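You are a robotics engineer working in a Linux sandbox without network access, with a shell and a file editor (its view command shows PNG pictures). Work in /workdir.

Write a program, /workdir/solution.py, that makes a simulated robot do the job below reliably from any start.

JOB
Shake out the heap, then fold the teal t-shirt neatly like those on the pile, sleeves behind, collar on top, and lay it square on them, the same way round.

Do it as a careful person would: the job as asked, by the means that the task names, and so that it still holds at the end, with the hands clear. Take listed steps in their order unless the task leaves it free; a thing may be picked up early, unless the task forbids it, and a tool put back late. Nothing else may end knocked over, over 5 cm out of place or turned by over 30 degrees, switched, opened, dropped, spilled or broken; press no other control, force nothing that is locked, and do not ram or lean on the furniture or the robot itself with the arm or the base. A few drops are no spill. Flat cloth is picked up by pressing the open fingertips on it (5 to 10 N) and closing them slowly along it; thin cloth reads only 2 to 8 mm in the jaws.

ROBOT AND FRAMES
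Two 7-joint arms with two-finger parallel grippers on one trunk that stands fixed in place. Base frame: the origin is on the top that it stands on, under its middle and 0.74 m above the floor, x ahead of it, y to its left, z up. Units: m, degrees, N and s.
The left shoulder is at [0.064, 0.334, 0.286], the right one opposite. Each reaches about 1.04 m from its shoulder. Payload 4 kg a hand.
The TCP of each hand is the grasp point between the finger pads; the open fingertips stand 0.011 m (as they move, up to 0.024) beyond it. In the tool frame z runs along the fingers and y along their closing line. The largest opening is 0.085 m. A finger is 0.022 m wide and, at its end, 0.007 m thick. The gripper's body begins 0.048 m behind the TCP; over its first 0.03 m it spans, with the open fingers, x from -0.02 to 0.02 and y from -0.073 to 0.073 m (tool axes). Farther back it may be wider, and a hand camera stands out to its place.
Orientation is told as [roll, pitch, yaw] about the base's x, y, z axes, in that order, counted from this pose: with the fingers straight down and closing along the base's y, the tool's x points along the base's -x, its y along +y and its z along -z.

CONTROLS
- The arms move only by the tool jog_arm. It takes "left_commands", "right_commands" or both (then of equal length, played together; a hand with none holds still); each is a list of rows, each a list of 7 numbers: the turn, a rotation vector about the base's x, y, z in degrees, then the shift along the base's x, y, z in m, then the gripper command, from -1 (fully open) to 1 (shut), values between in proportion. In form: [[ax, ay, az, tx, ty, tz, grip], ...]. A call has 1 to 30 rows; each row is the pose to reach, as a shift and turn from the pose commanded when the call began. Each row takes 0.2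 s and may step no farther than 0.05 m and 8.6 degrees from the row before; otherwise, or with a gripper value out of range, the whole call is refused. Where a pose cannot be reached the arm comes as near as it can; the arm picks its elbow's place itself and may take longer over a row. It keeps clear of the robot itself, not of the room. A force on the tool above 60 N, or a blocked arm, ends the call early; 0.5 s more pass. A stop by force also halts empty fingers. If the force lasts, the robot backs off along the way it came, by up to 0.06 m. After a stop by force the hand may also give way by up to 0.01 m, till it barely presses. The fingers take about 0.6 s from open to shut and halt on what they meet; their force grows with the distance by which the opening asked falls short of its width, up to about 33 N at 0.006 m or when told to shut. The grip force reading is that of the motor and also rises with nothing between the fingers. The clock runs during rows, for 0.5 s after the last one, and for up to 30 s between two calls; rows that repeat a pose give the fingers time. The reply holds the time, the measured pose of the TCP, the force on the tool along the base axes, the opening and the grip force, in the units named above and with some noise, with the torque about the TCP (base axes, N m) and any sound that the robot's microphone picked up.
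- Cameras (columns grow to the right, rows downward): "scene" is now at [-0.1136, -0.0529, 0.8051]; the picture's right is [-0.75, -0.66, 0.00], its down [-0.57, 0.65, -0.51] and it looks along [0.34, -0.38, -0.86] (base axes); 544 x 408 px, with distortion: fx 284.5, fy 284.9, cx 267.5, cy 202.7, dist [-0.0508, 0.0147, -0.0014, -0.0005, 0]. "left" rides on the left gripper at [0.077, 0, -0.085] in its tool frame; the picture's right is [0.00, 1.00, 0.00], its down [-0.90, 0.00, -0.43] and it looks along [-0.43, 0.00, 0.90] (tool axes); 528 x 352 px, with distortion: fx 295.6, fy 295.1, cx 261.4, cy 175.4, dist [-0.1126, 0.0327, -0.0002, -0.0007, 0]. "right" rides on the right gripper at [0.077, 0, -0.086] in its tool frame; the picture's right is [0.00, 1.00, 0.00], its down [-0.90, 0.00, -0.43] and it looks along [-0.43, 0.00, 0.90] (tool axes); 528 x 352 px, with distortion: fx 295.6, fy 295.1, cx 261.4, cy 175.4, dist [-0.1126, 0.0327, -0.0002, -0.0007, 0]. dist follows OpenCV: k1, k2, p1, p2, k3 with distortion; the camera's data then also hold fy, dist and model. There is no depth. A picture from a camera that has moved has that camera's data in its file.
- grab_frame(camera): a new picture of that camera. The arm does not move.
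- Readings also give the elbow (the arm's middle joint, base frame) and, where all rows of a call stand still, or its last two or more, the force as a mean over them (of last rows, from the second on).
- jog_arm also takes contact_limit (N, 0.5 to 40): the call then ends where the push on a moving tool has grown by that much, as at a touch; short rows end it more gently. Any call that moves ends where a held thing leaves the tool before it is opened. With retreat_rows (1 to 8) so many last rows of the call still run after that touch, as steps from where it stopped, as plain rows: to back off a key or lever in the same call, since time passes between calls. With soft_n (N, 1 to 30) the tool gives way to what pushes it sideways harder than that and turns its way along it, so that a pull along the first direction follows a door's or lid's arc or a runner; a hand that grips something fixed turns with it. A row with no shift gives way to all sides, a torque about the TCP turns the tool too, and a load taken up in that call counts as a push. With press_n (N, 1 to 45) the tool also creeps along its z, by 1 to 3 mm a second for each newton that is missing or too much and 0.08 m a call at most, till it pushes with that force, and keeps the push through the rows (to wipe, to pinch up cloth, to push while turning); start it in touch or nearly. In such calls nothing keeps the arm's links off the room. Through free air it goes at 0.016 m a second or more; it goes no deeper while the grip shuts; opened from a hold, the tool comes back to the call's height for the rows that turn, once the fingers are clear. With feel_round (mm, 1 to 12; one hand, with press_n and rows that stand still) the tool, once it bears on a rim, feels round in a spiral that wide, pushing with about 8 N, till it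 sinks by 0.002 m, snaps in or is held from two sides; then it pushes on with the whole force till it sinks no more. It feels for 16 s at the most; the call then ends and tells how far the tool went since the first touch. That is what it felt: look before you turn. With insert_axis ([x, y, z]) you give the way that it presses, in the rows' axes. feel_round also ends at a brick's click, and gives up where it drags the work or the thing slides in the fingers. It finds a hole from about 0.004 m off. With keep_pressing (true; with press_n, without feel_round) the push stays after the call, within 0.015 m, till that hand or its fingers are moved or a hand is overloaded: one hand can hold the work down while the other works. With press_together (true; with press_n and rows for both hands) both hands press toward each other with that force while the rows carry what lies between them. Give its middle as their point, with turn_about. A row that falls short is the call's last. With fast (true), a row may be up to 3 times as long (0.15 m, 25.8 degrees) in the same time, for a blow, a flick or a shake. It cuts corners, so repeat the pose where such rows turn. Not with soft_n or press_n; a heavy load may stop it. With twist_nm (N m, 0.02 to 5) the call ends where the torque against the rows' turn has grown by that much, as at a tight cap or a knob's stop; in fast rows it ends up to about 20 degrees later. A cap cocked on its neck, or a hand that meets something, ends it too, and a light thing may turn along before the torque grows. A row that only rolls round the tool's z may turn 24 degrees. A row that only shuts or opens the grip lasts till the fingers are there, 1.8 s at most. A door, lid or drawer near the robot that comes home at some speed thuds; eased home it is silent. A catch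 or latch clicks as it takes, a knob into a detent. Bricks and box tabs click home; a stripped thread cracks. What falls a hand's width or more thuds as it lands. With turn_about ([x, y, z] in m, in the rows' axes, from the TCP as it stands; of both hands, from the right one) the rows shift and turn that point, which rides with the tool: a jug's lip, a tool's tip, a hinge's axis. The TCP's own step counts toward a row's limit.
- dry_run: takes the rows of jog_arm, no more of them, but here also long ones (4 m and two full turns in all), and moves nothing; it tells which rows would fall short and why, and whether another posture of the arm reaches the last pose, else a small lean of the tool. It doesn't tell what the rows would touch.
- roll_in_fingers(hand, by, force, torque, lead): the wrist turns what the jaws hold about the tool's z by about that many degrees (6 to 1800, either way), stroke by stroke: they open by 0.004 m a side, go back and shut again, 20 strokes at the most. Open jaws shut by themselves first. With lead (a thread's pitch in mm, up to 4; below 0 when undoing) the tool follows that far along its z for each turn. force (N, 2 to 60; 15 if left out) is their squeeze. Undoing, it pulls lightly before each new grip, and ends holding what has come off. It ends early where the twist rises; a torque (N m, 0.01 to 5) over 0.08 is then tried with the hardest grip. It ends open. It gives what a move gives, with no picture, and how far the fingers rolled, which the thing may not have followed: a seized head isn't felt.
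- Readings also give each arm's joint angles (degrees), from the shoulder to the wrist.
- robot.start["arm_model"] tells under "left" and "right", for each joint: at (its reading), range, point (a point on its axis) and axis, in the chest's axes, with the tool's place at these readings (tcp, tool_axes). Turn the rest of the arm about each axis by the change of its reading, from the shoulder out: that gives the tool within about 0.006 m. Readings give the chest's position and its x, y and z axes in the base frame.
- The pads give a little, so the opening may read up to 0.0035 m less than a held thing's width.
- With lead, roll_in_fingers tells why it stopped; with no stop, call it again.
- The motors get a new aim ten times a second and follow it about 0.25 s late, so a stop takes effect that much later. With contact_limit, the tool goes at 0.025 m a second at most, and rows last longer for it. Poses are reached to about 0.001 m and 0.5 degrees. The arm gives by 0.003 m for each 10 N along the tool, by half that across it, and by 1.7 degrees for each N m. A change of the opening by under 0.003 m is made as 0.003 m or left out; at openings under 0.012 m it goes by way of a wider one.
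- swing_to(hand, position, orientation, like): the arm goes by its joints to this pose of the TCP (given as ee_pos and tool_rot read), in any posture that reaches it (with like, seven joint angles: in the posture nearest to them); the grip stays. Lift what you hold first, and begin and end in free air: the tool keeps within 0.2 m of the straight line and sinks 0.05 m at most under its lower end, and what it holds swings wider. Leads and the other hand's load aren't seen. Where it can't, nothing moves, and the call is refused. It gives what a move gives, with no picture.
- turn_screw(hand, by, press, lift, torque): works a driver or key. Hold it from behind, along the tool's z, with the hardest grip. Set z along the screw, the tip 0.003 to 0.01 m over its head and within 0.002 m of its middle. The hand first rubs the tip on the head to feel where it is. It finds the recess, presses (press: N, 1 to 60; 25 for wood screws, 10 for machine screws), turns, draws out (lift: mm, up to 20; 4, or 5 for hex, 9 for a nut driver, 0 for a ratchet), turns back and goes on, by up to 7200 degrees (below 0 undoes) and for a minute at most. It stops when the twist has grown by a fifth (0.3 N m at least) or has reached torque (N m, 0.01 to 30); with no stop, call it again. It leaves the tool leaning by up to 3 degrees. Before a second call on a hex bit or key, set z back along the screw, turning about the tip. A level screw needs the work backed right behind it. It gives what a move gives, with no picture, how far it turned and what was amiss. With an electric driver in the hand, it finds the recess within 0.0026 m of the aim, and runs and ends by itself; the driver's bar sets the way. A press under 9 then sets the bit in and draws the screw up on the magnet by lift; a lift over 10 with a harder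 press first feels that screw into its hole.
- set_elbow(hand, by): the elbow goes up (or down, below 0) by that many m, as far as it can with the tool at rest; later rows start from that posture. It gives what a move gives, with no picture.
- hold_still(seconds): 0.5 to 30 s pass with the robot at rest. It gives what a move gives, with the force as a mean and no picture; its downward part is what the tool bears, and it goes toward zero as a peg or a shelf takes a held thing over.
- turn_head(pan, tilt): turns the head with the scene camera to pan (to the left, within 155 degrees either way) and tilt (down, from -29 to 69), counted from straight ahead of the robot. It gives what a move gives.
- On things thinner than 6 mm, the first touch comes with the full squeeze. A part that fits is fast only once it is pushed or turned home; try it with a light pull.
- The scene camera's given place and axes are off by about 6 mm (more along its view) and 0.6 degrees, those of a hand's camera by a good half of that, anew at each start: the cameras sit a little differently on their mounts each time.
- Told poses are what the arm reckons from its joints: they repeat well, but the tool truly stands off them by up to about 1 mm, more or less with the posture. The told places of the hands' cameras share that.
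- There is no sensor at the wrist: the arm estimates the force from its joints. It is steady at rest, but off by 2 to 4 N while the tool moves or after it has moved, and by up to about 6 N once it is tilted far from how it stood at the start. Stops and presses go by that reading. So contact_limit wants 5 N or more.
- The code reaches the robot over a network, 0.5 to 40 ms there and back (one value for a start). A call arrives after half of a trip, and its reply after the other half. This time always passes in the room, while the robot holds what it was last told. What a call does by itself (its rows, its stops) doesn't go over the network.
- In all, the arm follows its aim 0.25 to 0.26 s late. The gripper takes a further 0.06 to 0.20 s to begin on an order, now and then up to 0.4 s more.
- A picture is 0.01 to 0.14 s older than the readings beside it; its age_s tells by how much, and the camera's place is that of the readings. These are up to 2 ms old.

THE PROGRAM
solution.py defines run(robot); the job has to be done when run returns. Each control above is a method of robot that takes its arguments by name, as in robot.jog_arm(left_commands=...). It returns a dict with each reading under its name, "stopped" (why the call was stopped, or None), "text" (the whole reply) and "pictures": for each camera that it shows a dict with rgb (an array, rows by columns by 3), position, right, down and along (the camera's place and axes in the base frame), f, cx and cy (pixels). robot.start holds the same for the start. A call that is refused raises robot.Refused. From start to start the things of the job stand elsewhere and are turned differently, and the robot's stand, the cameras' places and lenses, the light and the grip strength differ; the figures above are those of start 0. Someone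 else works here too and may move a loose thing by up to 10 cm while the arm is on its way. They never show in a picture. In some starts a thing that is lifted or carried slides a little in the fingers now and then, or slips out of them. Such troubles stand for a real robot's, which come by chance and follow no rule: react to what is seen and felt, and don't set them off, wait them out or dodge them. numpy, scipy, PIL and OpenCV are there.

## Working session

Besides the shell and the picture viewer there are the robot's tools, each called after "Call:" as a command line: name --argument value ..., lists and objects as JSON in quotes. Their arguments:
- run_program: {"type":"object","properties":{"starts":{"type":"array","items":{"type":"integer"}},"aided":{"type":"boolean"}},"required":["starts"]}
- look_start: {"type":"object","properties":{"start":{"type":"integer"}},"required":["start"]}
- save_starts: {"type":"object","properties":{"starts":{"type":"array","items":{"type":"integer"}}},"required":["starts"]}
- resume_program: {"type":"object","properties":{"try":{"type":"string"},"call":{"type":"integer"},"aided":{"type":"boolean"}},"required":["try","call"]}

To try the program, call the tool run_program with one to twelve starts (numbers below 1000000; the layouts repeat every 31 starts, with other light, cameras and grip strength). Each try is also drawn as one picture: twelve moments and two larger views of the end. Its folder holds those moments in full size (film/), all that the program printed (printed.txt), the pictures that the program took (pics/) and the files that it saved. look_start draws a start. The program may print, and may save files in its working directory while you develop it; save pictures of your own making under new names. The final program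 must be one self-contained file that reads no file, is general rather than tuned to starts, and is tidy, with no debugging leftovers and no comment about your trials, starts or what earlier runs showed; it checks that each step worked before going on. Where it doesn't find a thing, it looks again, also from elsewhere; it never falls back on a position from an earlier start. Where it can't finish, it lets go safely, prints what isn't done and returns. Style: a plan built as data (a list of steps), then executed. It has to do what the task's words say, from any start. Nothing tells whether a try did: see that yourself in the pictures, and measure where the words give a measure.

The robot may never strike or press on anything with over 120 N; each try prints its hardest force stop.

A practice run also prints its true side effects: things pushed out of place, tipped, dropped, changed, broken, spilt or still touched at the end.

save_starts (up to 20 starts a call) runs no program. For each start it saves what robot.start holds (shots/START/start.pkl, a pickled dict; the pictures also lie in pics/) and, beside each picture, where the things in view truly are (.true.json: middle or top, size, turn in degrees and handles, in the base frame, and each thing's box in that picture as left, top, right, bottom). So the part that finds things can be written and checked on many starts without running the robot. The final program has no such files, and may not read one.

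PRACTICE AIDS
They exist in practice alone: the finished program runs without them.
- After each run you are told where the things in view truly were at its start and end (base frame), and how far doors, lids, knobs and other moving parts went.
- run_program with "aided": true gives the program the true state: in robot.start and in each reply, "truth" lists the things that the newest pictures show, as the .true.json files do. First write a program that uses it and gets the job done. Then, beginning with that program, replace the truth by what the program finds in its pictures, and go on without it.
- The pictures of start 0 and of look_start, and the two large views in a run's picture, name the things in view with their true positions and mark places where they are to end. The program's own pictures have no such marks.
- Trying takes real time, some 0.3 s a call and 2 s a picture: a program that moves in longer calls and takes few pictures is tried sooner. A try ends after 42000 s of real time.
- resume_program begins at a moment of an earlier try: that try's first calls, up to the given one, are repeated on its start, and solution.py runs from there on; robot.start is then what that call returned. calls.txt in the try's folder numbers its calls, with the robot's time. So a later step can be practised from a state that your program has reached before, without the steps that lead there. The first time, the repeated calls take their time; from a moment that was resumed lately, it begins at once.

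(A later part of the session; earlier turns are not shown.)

View /workdir/pics/v.png

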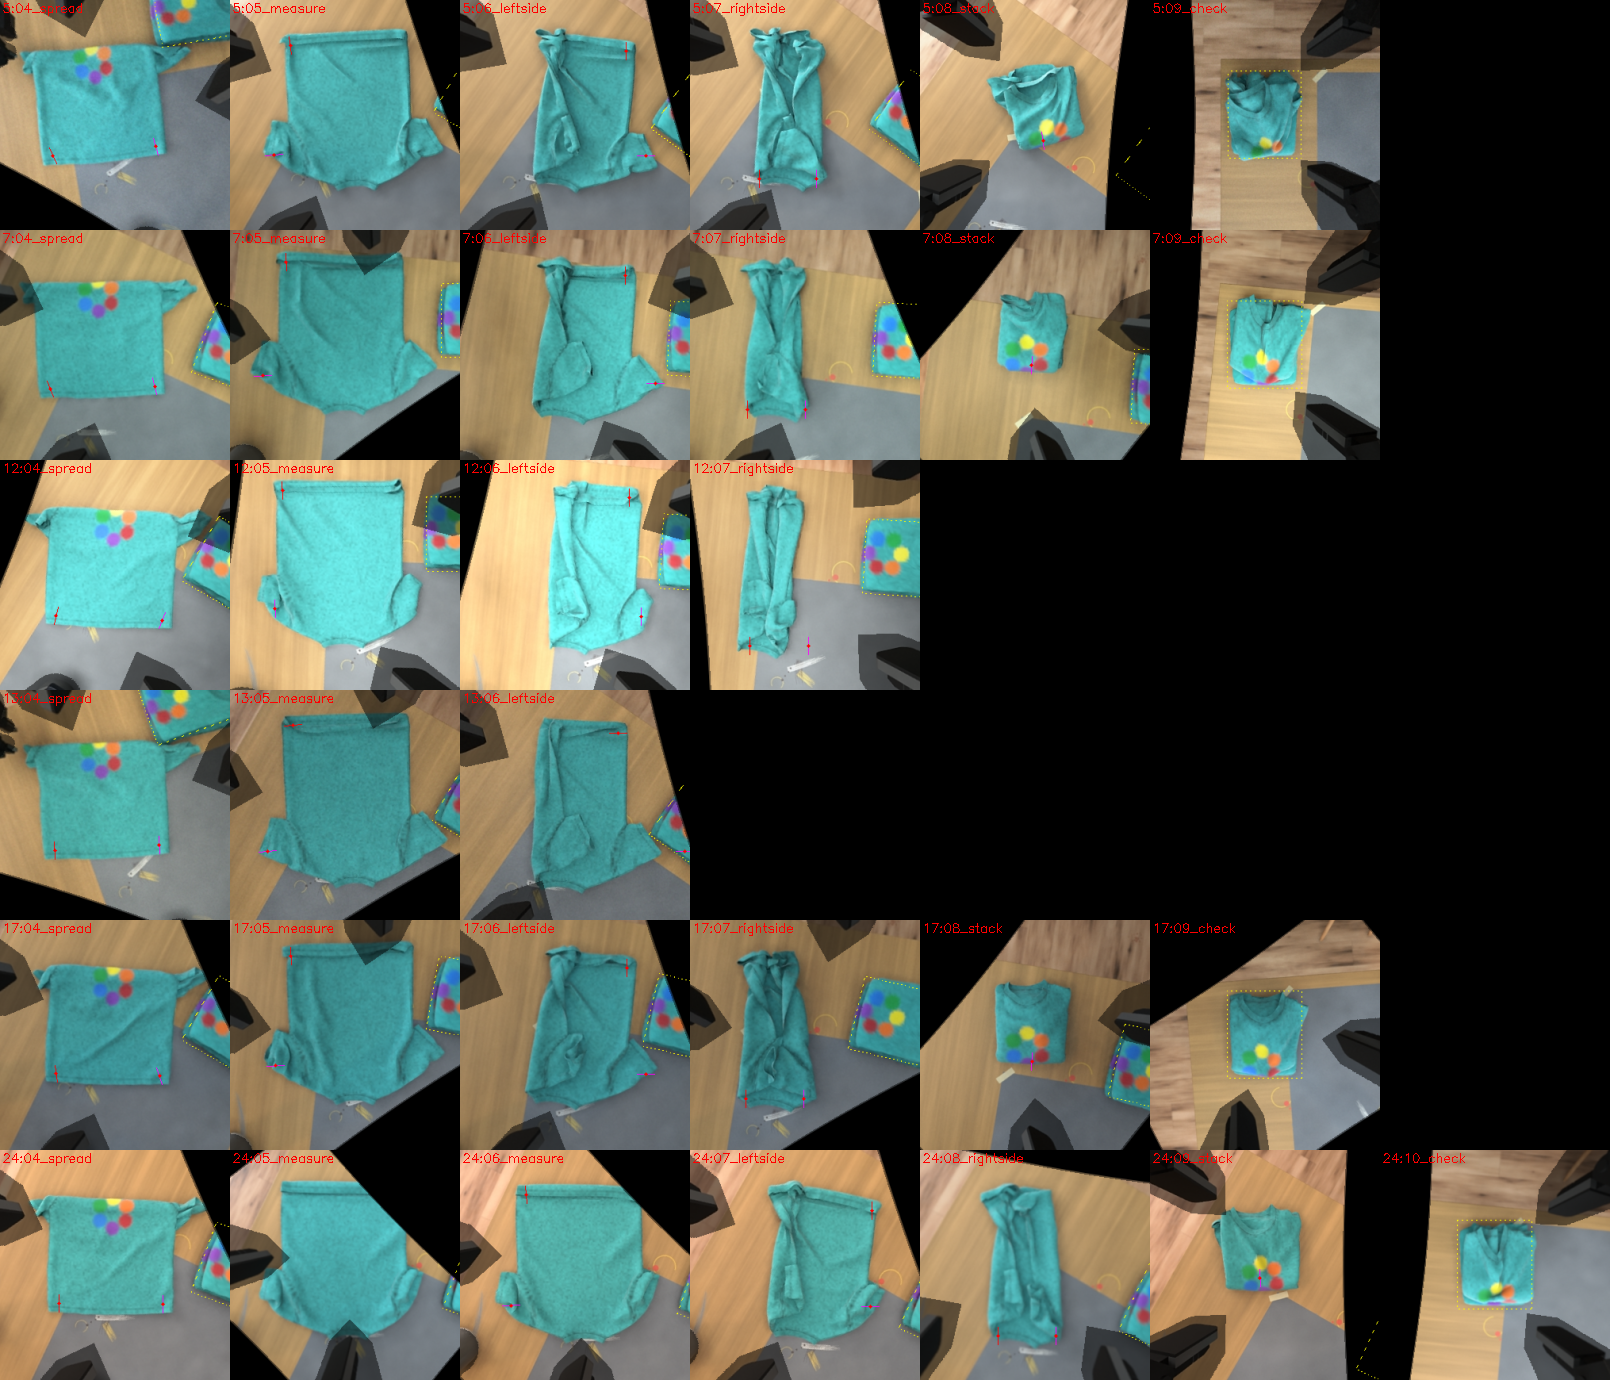

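```bash
cd /workdir; ls; wc -l src/*; ls runs 2>/dev/null | tail
```

```text
dev
pics
runs
shots
solution.py
src
start0
   80 src/a_head.py
  197 src/b_arm.py
   12 src/build.sh
  241 src/c_robot.py
  217 src/d_vision.py
  265 src/e_routes.py
  278 src/f_steps.py
   43 src/g_plan.py
   14 src/t_lib.py
  100 src/t_mock.py
   32 src/t_plan.py
    6 src/v0.py
   38 src/v1.py
    9 src/v2.py
   82 src/z_dev.py
 1614 total
014_start13
014_start17
014_start19
014_start24
014_start25
014_start27
014_start29
014_start4
014_start5
014_start7
```

```bash
cd /workdir; cat src/a_head.py src/b_arm.py src/c_robot.py
```

```text
"""Shake out a t-shirt, fold it like those on the pile and lay it on them.

Lengths are in metres and angles in degrees, in the robot's base frame.
"""
import itertools
from dataclasses import dataclass, field, replace
from functools import cached_property

import cv2
import numpy as np
from scipy import ndimage
from scipy.spatial.transform import Rotation

HANDS = ('left', 'right')
UP = np.array([0.0, 0.0, 1.0])


class Trouble(Exception):
    """A step didn't work; `then` names the step to go on with."""

    def __init__(self, why, then=None):
        super().__init__(why)
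        self.then = then


# ---------------------------------------------------------------- geometry

def norm(v):
    return np.linalg.norm(v, axis=-1)


def unit(v):
    return v / np.maximum(norm(v), 1e-9)[..., None]


def heading(angle):
    return np.stack([np.cos(np.radians(angle)), np.sin(np.radians(angle))], -1)


def bearing(v):
    return np.degrees(np.arctan2(v[..., 1], v[..., 0]))


def wrap(angle):
    return (angle + 180) % 360 - 180


def lifted(xy, z):
    """Points of the table plane, given a height."""
    xy = np.asarray(xy, float)
    return np.concatenate([xy, np.broadcast_to(z, xy.shape[:-1])[..., None]], -1)


@dataclass
class Frame:
    """Axes on the table: s runs along the angle, t to the left of it."""
    origin: np.ndarray
    angle: float

    def at(self, s, t=0.0):
        s, t = np.asarray(s)[..., None], np.asarray(t)[..., None]
        return self.origin + s * heading(self.angle) + t * heading(self.angle + 90)

    def of(self, xy):
        d = xy - self.origin
        return (d * heading(self.angle)).sum(-1), (d * heading(self.angle + 90)).sum(-1)


@dataclass
class Box(Frame):
    """A rectangle about its origin, with the height of its top."""
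    length: float
    width: float
    top: float = 0.0

    def outside(self, xy):
        """How far points lie outside the edges; below 0 inside."""
        s, t = self.of(xy)
        return np.maximum(np.abs(s) - self.length / 2, np.abs(t) - self.width / 2)


# ---------------------------------------------------------------- arm model
# A pose is [x, y, z, yaw, lean x, lean y]: the TCP, the side that the hand camera
# is on (the fingers close across it) and the angle by which the wrist leans over.

SHOULDER = {'left': np.array([0.06, 0.33, 0.286]), 'right': np.array([0.06, -0.33, 0.286])}
UPPER_ARM, FOREARM, HAND_LENGTH = 0.421, 0.314, 0.3095
HAND_CAMERA = np.array([0.077, 0.0, -0.085])
HAND_CAMERA_AXES = np.array([[0, 1, 0], [-0.9, 0, -0.43], [-0.43, 0, 0.9]]).T
HAND_BALLS = np.array([                     # x, y, z in the tool frame, and radius
    [0, 0.018, 0, 0.014], [0, -0.018, 0, 0.014], [0, 0.036, -0.058, 0.026],
    [0, -0.036, -0.058, 0.026], [0.083, 0, -0.097, 0.032], [0, 0, -0.11, 0.045],
    [0, 0, -0.175, 0.047], [0, 0, -0.24, 0.047], [0, 0, -0.31, 0.052]])
ALONG_FOREARM, ALONG_UPPER_ARM = np.arange(1, 5)[:, None] / 4, np.arange(1, 6)[:, None] / 5
ARM_RADII = np.r_[HAND_BALLS[:, 3], np.full(9, 0.053)]
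POSTS = np.array([[0, 0, 0.057], [0.06, 0.33, 0.048], [0.06, -0.33, 0.048]])    # x, y, radius
BODY_BALLS = np.array(
    [[0, 0, z, 0.058] for z in (0.02, 0.07, 0.12)]
    + [[-0.27 * (z - 0.14), 0, z, 0.04] for z in np.arange(0.19, 0.85, 0.08)]
    + [[x, y, z, r] for x, y, r in POSTS[1:] for z in (0.03, 0.09, 0.15, 0.21)])

LEANS = {
    'fixed': np.zeros((1, 2)),
    'pinch': np.arange(-30, 31, 6)[:, None] * np.array([1.0, 0.0]),     # both tips stay level
    'free': np.vstack([np.zeros((1, 2))] + [
        size * heading(np.arange(count) * 360 / count)
        for size, count in ((11, 8), (22, 8), (35, 12), (50, 12))])}
TOO_HARD = 20.0


@dataclass
class Key:
    """A waypoint of one hand; `freedom` and `slack` tell how its lean and yaw may vary."""
    point: np.ndarray
    yaw: float
    gap: float = 0.0
    lean: np.ndarray = field(default_factory=lambda: np.zeros(2))
    freedom: str = 'free'
    slack: float = 0.0
    step: float = 0.045


def tool_axes(pose):
    """The tool's axes, as the columns of a matrix."""
    c, s = np.moveaxis(heading(pose[..., 3]), -1, 0)
    o = np.zeros_like(c)
    upright = np.stack([c, s, o, s, -c, o, o, o, o - 1], -1).reshape(c.shape + (3, 3))
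    tilt = np.radians(np.stack([-pose[..., 5], pose[..., 4], o], -1)).reshape(-1, 3)
    return Rotation.from_rotvec(tilt).as_matrix().reshape(upright.shape) @ upright


def ramp(value, easy, limit):
    """A cost that starts at `easy`, is 1 at `limit` and rises steeply beyond it."""
    v = np.maximum((value - easy) / (limit - easy), 0)
    return np.minimum(v, 1) ** 2 + 3 * TOO_HARD * np.maximum(v - 1, 0)


def gap_between(balls, radii, others, other_radii):
    """The least distance between two sets of balls."""
    square = ((balls ** 2).sum(-1)[..., None] + (others ** 2).sum(-1)[..., None, :]
              - 2 * balls @ np.swapaxes(others, -1, -2))
    return (np.sqrt(np.maximum(square, 0)) - radii[:, None] - other_radii).min((-1, -2))


class Arm:
    """One arm, elbow up, at an array of poses."""

    def __init__(self, hand, pose):
        axes, shoulder = tool_axes(pose), SHOULDER[hand]
        wrist = pose[..., :3] - HAND_LENGTH * axes[..., 2]
        self.span = norm(wrist - shoulder)
        self.radius = norm((wrist - shoulder)[..., :2])
        out = unit(wrist - shoulder)
        d = np.clip(self.span, 0.12, UPPER_ARM + FOREARM - 1e-3)[..., None]
        foot = (UPPER_ARM ** 2 - FOREARM ** 2 + d * d) / (2 * d)
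        rise = np.sqrt(np.maximum(UPPER_ARM ** 2 - foot ** 2, 0))
        self.elbow = shoulder + foot * out + rise * unit(UP - out * out[..., 2:])
        along = (unit(wrist - self.elbow) * axes[..., 2]).sum(-1)
        self.bend = np.degrees(np.arccos(np.clip(along, -1, 1)))
        side = np.cross(UP, out)
        self.twist = np.degrees(np.arctan2((side * axes[..., 0]).sum(-1),
                                           -(side * axes[..., 1]).sum(-1)))
        wrist, elbow = wrist[..., None, :], self.elbow[..., None, :]
        self.balls = np.concatenate([
            pose[..., None, :3] + HAND_BALLS[:, :3] @ np.swapaxes(axes, -1, -2),
            wrist + ALONG_FOREARM * (elbow - wrist),
            elbow + ALONG_UPPER_ARM * (shoulder - elbow)], -2)

    def strain(self, pile=None):
        """The cost of nearing a joint's end, the robot's body, the table or the pile."""
        body = gap_between(self.balls[..., :-1, :], ARM_RADII[:-1],
                           BODY_BALLS[:, :3], BODY_BALLS[:, 3])
        low, radii = self.balls[..., 2:6, :], ARM_RADII[2:6]
        ground = low[..., 2] - radii
        if pile is not None:
            ground = np.minimum(ground, np.maximum(ground - pile.top,
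                                                   pile.outside(low[..., :2]) - radii))
        return (ramp(self.span, 0.30, 0.262) + ramp(self.span, 0.66, 0.715)
                + ramp(self.bend, 100, 113) + ramp(np.abs(self.twist), 115, 152)
                + ramp(self.radius, 0.2, 0.12) + ramp(body, 0.04, 0.012)
                + ramp(ground.min(-1), 0.025, 0.006))

    def crowding(self, balls):
        """The cost of nearing the other arm."""
        return ramp(gap_between(self.balls, ARM_RADII, balls, ARM_RADII), 0.06, 0.018)


class Choices:
    """The poses that one hand may take at each of its keys."""

    def __init__(self, hand, keys, turn, skew, pile):
        count = len(LEANS['free'])
        self.poses = np.zeros((len(keys), count, 6))
        extras = np.zeros((len(keys), count))
        for poses, extra, key in zip(self.poses, extras, keys):
            leans = np.resize(LEANS[key.freedom], (count, 2))
            yaw = key.yaw + skew * key.slack
            poses[:, :4] = *key.point, yaw + turn
            poses[:, 4:] = Frame(key.lean, yaw).at(*leans.T)
            extra[:] = ((norm(leans) / (20 if key.freedom == 'pinch' else 50)) ** 2
                        + (skew * key.slack / 50) ** 2)
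        self.arm = Arm(hand, self.poses)
        self.cost = self.arm.strain(pile) + extras + ramp(norm(self.poses[..., 4:]), 55, 72)
        before, after = self.poses[:-1, :, None], self.poses[1:, None, :]
        room = 15 + 250 * norm(after[..., :3] - before[..., :3])
        wanted = np.diff([key.lean for key in keys], axis=0)[:, None, None]
        jump = np.abs(self.arm.twist[1:, None, :] - self.arm.twist[:-1, :, None]) > 180
        self.change = ((norm(after[..., 4:] - before[..., 4:] - wanted) / room) ** 2
                       + 5 * TOO_HARD * jump)

    def best(self, other=None):
        """The cheapest chain of poses: its cost, the poses and the arm's balls."""
        cost = self.cost if other is None else self.cost + self.arm.crowding(other[:, None])
        total, back = cost[0], []
        for change, here in zip(self.change, cost[1:]):
            back.append((total[:, None] + change).argmin(0))
            total = (total[:, None] + change).min(0) + here
        chain = [total.argmin()]
        for step in reversed(back):
            chain.insert(0, step[chain[0]])
        index = np.arange(len(chain)), chain
        return total.min(), self.poses[index], self.arm.balls[index]


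@dataclass
class Route:
    """Keys of one or both hands, played together, and the poses chosen for them."""
    keys: dict
    poses: dict
    cost: float


def solve(keys, pile=None, turns=(0, 180)):
    """Choose each hand's camera side and leans so that the arms stay at ease and apart."""
    options = []
    for hand in keys:
        skews = (-1, -0.5, 0, 0.5, 1) if any(key.slack for key in keys[hand]) else (0,)
        choices = [Choices(hand, keys[hand], turn, skew, pile) for turn in turns for skew in skews]
        options.append([(choice, choice.best()) for choice in choices])
    best = Route(keys, {}, np.inf)
    for pick in sorted(itertools.product(*options), key=lambda p: sum(a[0] for _, a in p))[:16]:
        chains = [alone for _, alone in pick]
        cost = sum(chain[0] for chain in chains)
        if cost >= best.cost:
            break
        if len(pick) == 2:
            for i in (0, 1, 0):
                chains[i] = pick[i][0].best(chains[1 - i][2])
            cost = chains[0][0] + pick[1][0].best(chains[0][2])[0]
        if cost < best.cost:
            best = Route(keys, {hand: chain[1] for hand, chain in zip(keys, chains)}, cost)
    return best


def solve_either(tracks, pile=None):
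    """Solve one or two tracks of keys, giving each to the hand that suits it best."""
    return min((solve(dict(zip(hands, tracks)), pile)
                for hands in itertools.permutations(HANDS, len(tracks))), key=lambda r: r.cost)


def sweep(hand, start, goal, share, arch):
    """Poses on a way round the shoulder, on which the wrist doesn't wind past its end."""
    centre, share = SHOULDER[hand][:2], share[:, None]
    ends = np.array([[bearing(p[:2] - centre), norm(p[:2] - centre), *p[2:]] for p in (start, goal)])
    way = ends[0] + share * (ends[1] - ends[0])
    way[:, 2] += arch * np.sin(np.pi * share[:, 0])
    way[:, :2] = centre + way[:, 1:2] * heading(way[:, 0])
    return way


def wound(hand, pose, twist=None):
    """The pose with its yaw counted so that it tells how far the wrist is wound."""
    arm = Arm(hand, pose)
    model = arm.twist if twist is None else twist + wrap(arm.twist - twist)
    near = bearing(pose[:2] - SHOULDER[hand][:2]) + model
    return np.r_[pose[:3], near + wrap(pose[3] - near), pose[4:]]


# ---------------------------------------------------------------- moving the robot

FULL_GAP = 0.085
SETTLE = 2                  # still rows before a picture
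PRESS, FIRM_GRIP, EMPTY_GAP = 7.0, 12.0, 0.0008


def grip_command(gap):
    return float(np.clip(1 - 2 * gap / FULL_GAP, -1, 1))


def other_hand(hand):
    return HANDS[1 - HANDS.index(hand)]


def stride(a, b, step, turn):
    """How many rows it takes from one pose to the next."""
    return max(norm(b[:3] - a[:3]) / step, norm(b[3:6] - a[3:6]) / turn)


def shaded(eye, points, balls, radii):
    """Which points some balls hide from an eye."""
    rays, offsets = unit(points - eye[..., None, :]), balls - eye[..., None, :]
    along = rays @ np.swapaxes(offsets, -1, -2)
    miss = (offsets ** 2).sum(-1)[..., None, :] - along ** 2
    return ((along > 0.15) & (miss < radii ** 2)).any(-1)


def view_poses(hand, points):
    """Poses from which a hand's camera looks down on some points, and their costs."""
    middle = (points.min(0) + points.max(0)) / 2
    home = unit(SHOULDER[hand][:2] - middle)
    yaw, height, shift = (v.ravel() for v in np.meshgrid(
        np.arange(0, 360, 20), (0.38, 0.44, 0.5, 0.56), (-0.07, 0, 0.07, 0.15, 0.25)))
    eye = lifted(middle + shift[:, None] * home, height)
    lean = np.degrees(np.arctan2(shift, height))[:, None] * home - 18 * heading(yaw)
    poses = np.c_[eye, yaw, lean]
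    axes = tool_axes(poses)
    poses[:, :3] -= axes @ HAND_CAMERA
    local = (lifted(points, 0.0) - eye[:, None]) @ axes @ HAND_CAMERA_AXES
    x, y = np.moveaxis(local[..., :2] / np.maximum(local[..., 2:], 1e-3), -1, 0)
    arm = Arm(hand, poses)
    hidden = ((np.abs(x) > 0.86) | (np.abs(y) > 0.56) | behind_fingers(x, y)
              | shaded(eye, lifted(points, 0.0), arm.balls, ARM_RADII))
    return poses, arm.strain() + 25 * hidden.mean(-1) + 7 * height + (shift / 0.09) ** 2


class Rig:
    """The robot, moved by poses and routes."""

    def __init__(self, robot):
        self.robot, self.state, self.pile = robot, dict(robot.start), None
        self.gap = {hand: self.state[hand + '_width'] for hand in HANDS}

    def call(self, name, **arguments):
        try:
            reply = getattr(self.robot, name)(**arguments)
        except self.robot.Refused as refusal:
            raise Trouble(f'the robot refused a move ({refusal})') from refusal
        self.state.update(reply)
        return reply

    def axes(self, hand):
        turn = Rotation.from_euler('xyz', self.state[hand + '_tool_rot'], degrees=True)
        return turn.as_matrix() * [-1, 1, -1]

    def pose(self, hand):
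        axes = self.axes(hand)
        lean = np.degrees(np.arccos(np.clip(-axes[2, 2], -1, 1))) * unit(-axes[:2, 2])
        pose = np.r_[self.state[hand + '_ee_pos'], 0, lean]
        x, y, _ = axes[:, 0] @ tool_axes(pose)
        pose[3] = -np.degrees(np.arctan2(y, x))
        roll = self.state[hand + '_joint angles'][6]
        return wound(hand, pose, -roll if hand == 'left' else roll)

    def holds(self, hand):
        return self.gap[hand] == 0 and self.state[hand + '_width'] > EMPTY_GAP

    def play(self, rows, **options):
        """Play rows of pose and gap for one or both hands; tells why it stopped, if it did."""
        count = len(next(iter(rows.values())))
        for part in np.array_split(np.arange(count), -(-count // 30)):
            commands = {}
            for hand, track in rows.items():
                turn = Rotation.from_matrix(tool_axes(track[part]) @ self.axes(hand).T)
                commands[hand + '_commands'] = np.c_[
                    turn.as_rotvec(degrees=True), track[part, :3] - self.state[hand + '_ee_pos'],
                    [grip_command(gap) for gap in track[part, 6]]].tolist()
                self.gap[hand] = track[part[-1], 6]
            stopped = self.call('jog_arm', **commands, **options)['stopped']
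            if stopped:
                return stopped
        return None

    def arrive(self, rows, **options):
        stopped = self.play(rows, **options)
        if stopped:
            raise Trouble(f'a move was stopped ({stopped})')
        for hand, track in rows.items():
            if norm(track[-1, :3] - self.state[hand + '_ee_pos']) > 0.02:
                raise Trouble(f'the {hand} hand fell short')

    def rows(self, route, first=0, last=None):
        """Rows from where the hands are through some keys of a route."""
        rows = {hand: [] for hand in route.keys}
        now = {hand: self.pose(hand) for hand in route.keys}
        for hand, pose in now.items():
            yaw = route.poses[hand][first, 3]
            pose[3] = yaw + wrap(pose[3] - yaw)
        for i in range(len(next(iter(route.keys.values()))))[first:last]:
            count = 1 + int(max(stride(now[hand], route.poses[hand][i], keys[i].step,
                                       155 * keys[i].step) for hand, keys in route.keys.items()))
            for hand, keys in route.keys.items():
                way = np.linspace(now[hand], route.poses[hand][i], count + 1)[1:]
                rows[hand] += [np.r_[pose, keys[i].gap] for pose in way]
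                now[hand] = way[-1]
        return {hand: np.array(track) for hand, track in rows.items()}

    def follow(self, route, first=0, last=None, **options):
        self.arrive(self.rows(route, first, last), **options)

    def rests(self, hand):
        """Poses at which an idle hand may wait, the present one first."""
        now, centre = self.pose(hand), SHOULDER[hand][:2]
        twist = np.clip(now[3] - bearing(now[:2] - centre), -100, 100)
        return np.array([now] + [[*(centre + 0.36 * heading(way)), 0.27, way + twist, 0, 0]
                                 for way in np.sign(centre[1]) * np.array([0, 30, 60, 90])])

    def stand_ready(self):
        """Swing both arms into the posture that the routes reckon with: elbow up, wrist unwound."""
        for hand in HANDS:
            pose = self.rests(hand)[2]
            pose[3] = bearing(pose[:2] - SHOULDER[hand][:2])
            turn = Rotation.from_matrix(tool_axes(pose) * [-1, 1, -1])
            self.call('swing_to', hand=hand, position=pose[:3].tolist(),
                      orientation=turn.as_euler('xyz', degrees=True).tolist(),
                      like=[-abs(pose[3]), 7, 0, 106, 0, 67, 0])

    def raise_elbows(self):
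        """Undo the sideways drift that the elbows pick up as the wrists turn."""
        for hand in HANDS:
            if norm(Arm(hand, self.pose(hand)).elbow - self.state[hand + '_elbow']) > 0.14:
                self.call('set_elbow', hand=hand, by=0.2)

    def rest_beside(self, hand, balls, extra=0.0):
        """The nearest rest that keeps a hand clear of the other arm's balls along a route."""
        rests = self.rests(hand)
        arm = Arm(hand, rests[:, None])
        room = gap_between(arm.balls, ARM_RADII, balls, ARM_RADII).min(-1)
        cost = ramp(room, 0.11, 0.04) + ramp(rests[:, 2], 0.1, 0.07) + extra
        return rests[np.argmin(cost + 0.1 * np.arange(len(rests)))]

    def way_to(self, goals):
        """The cheapest of a few ways on which both empty hands get to their goals."""
        share = np.linspace(0, 1, 25)
        timings = {'with': share, 'before': np.minimum(2 * share, 1),
                   'after': np.maximum(2 * share - 1, 0)}
        ways, arms, costs = {}, {}, {}
        for hand, timing, arch in itertools.product(HANDS, timings, (0.0, 0.12)):
            way = sweep(hand, self.pose(hand), wound(hand, goals[hand]), timings[timing], arch)
            arms[hand, timing, arch] = arm = Arm(hand, way)
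            ways[hand, timing, arch] = way
            costs[hand, timing, arch] = arm.strain(self.pile).sum() + 20 * arch + 2 * (timing != 'with')
        pairs = itertools.product(*([k for k in ways if k[0] == hand] for hand in HANDS))
        scored = {(a, b): costs[a] + costs[b] + arms[a].crowding(arms[b].balls).sum()
                  for a, b in pairs}
        best = min(scored, key=scored.get)
        room = gap_between(arms[best[0]].balls, ARM_RADII, arms[best[1]].balls, ARM_RADII)
        return {k[0]: ways[k] for k in best}, room.min() > min(0.02, room[0], room[-1]) - 0.005

    def travel(self, goals, gaps, pause=0):
        """Take the empty hands to two poses, by way of their rests if they would meet."""
        ways, clear = self.way_to(goals)
        if not clear:
            self.glide(self.way_to({hand: self.rests(hand)[2] for hand in HANDS})[0], gaps)
            ways, clear = self.way_to(goals)
        if not clear:
            raise Trouble("the arms are in each other's way")
        self.glide(ways, gaps, pause)
        self.raise_elbows()

    def glide(self, ways, gaps, pause=0):
        """Run along ways briskly, easing in and out, and stand still for some rows."""
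        strides = np.max([[stride(a, b, 0.085, 20) for a, b in zip(way, way[1:])]
                          for way in ways.values()], 0)
        gone = np.r_[0, np.cumsum(strides + 1e-6)]
        share = np.r_[np.linspace(0, 1, int(1.15 * gone[-1]) + 3)[1:], np.ones(pause)]
        at = gone[-1] * (share - 0.15 * np.sin(2 * np.pi * share) / (2 * np.pi))
        self.arrive({hand: np.column_stack([np.interp(at, gone, column) for column in way.T]
                                           + [np.full(len(at), gaps.get(hand, self.gap[hand]))])
                     for hand, way in ways.items()}, fast=True)

    def approach(self, route):
        """Go to a route's first keys; a hand with no part in it waits out of the way."""
        if route.cost > 4 * TOO_HARD:
            raise Trouble('the cloth lies where the hands cannot get at it')
        goals = {hand: poses[0] for hand, poses in route.poses.items()}
        for hand in set(HANDS) - set(goals):
            busy = other_hand(hand)
            goals[hand] = self.rest_beside(hand, Arm(busy, route.poses[busy]).balls)
        self.travel(goals, {hand: keys[0].gap for hand, keys in route.keys.items()})

    def work_fingers(self, hands, gaps, rise=0.0, **options):
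        rows = [[0, 0, 0, 0, 0, rise, grip_command(gap)] for gap in gaps]
        self.call('jog_arm', **{hand + '_commands': rows for hand in hands}, **options)
        self.gap.update({hand: gaps[-1] for hand in hands})

    def pinch(self, route):
        """Come down from a route's first keys, press the fingertips on the cloth and close."""
        hands = list(route.keys)
        self.follow(route, 1, 2)
        self.work_fingers(hands, [self.gap[hands[0]]] * 3 + [0.0], press_n=PRESS)
        weak = [hand for hand in hands if self.state[hand + '_gripper_force'] < FIRM_GRIP]
        if weak:
            self.work_fingers(weak, [0.0, 0.011, 0.0], rise=0.004)
        for hand in hands:
            if not self.holds(hand):
                raise Trouble(f'the {hand} hand caught no cloth')

    def picture(self, camera):
        data = self.call('grab_frame', camera=camera)['pictures'][camera]
        balls = np.vstack([Arm(hand, self.pose(hand)).balls for hand in HANDS] + [BODY_BALLS[:, :3]])
        return Picture(data, balls, np.r_[ARM_RADII, ARM_RADII, BODY_BALLS[:, 3]], camera in HANDS)

    def stand_over(self, points, shun=None):
        """Bring the hand camera with the best view of some points above them; tells whose."""
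        options = []
        for hand in HANDS:
            poses, cost = view_poses(hand, points)
            now = self.pose(hand)
            cost = cost + norm(poses[:, :3] - now[:3]) + 6 * (hand == shun)
            cost += np.abs(Arm(hand, poses).twist - Arm(hand, now).twist) / 150
            options.append((cost.min(), hand, poses[cost.argmin()]))
        _, hand, pose = min(options, key=lambda option: option[0])
        idle, eye = other_hand(hand), pose[:3] + tool_axes(pose) @ HAND_CAMERA
        hidden = shaded(eye, lifted(points, 0.0), Arm(idle, self.rests(idle)).balls, ARM_RADII + 0.03)
        rest = self.rest_beside(idle, Arm(hand, pose[None]).balls, 30 * hidden.mean(-1))
        self.travel({hand: pose, idle: rest}, {hand: FULL_GAP}, SETTLE)
        return hand
```

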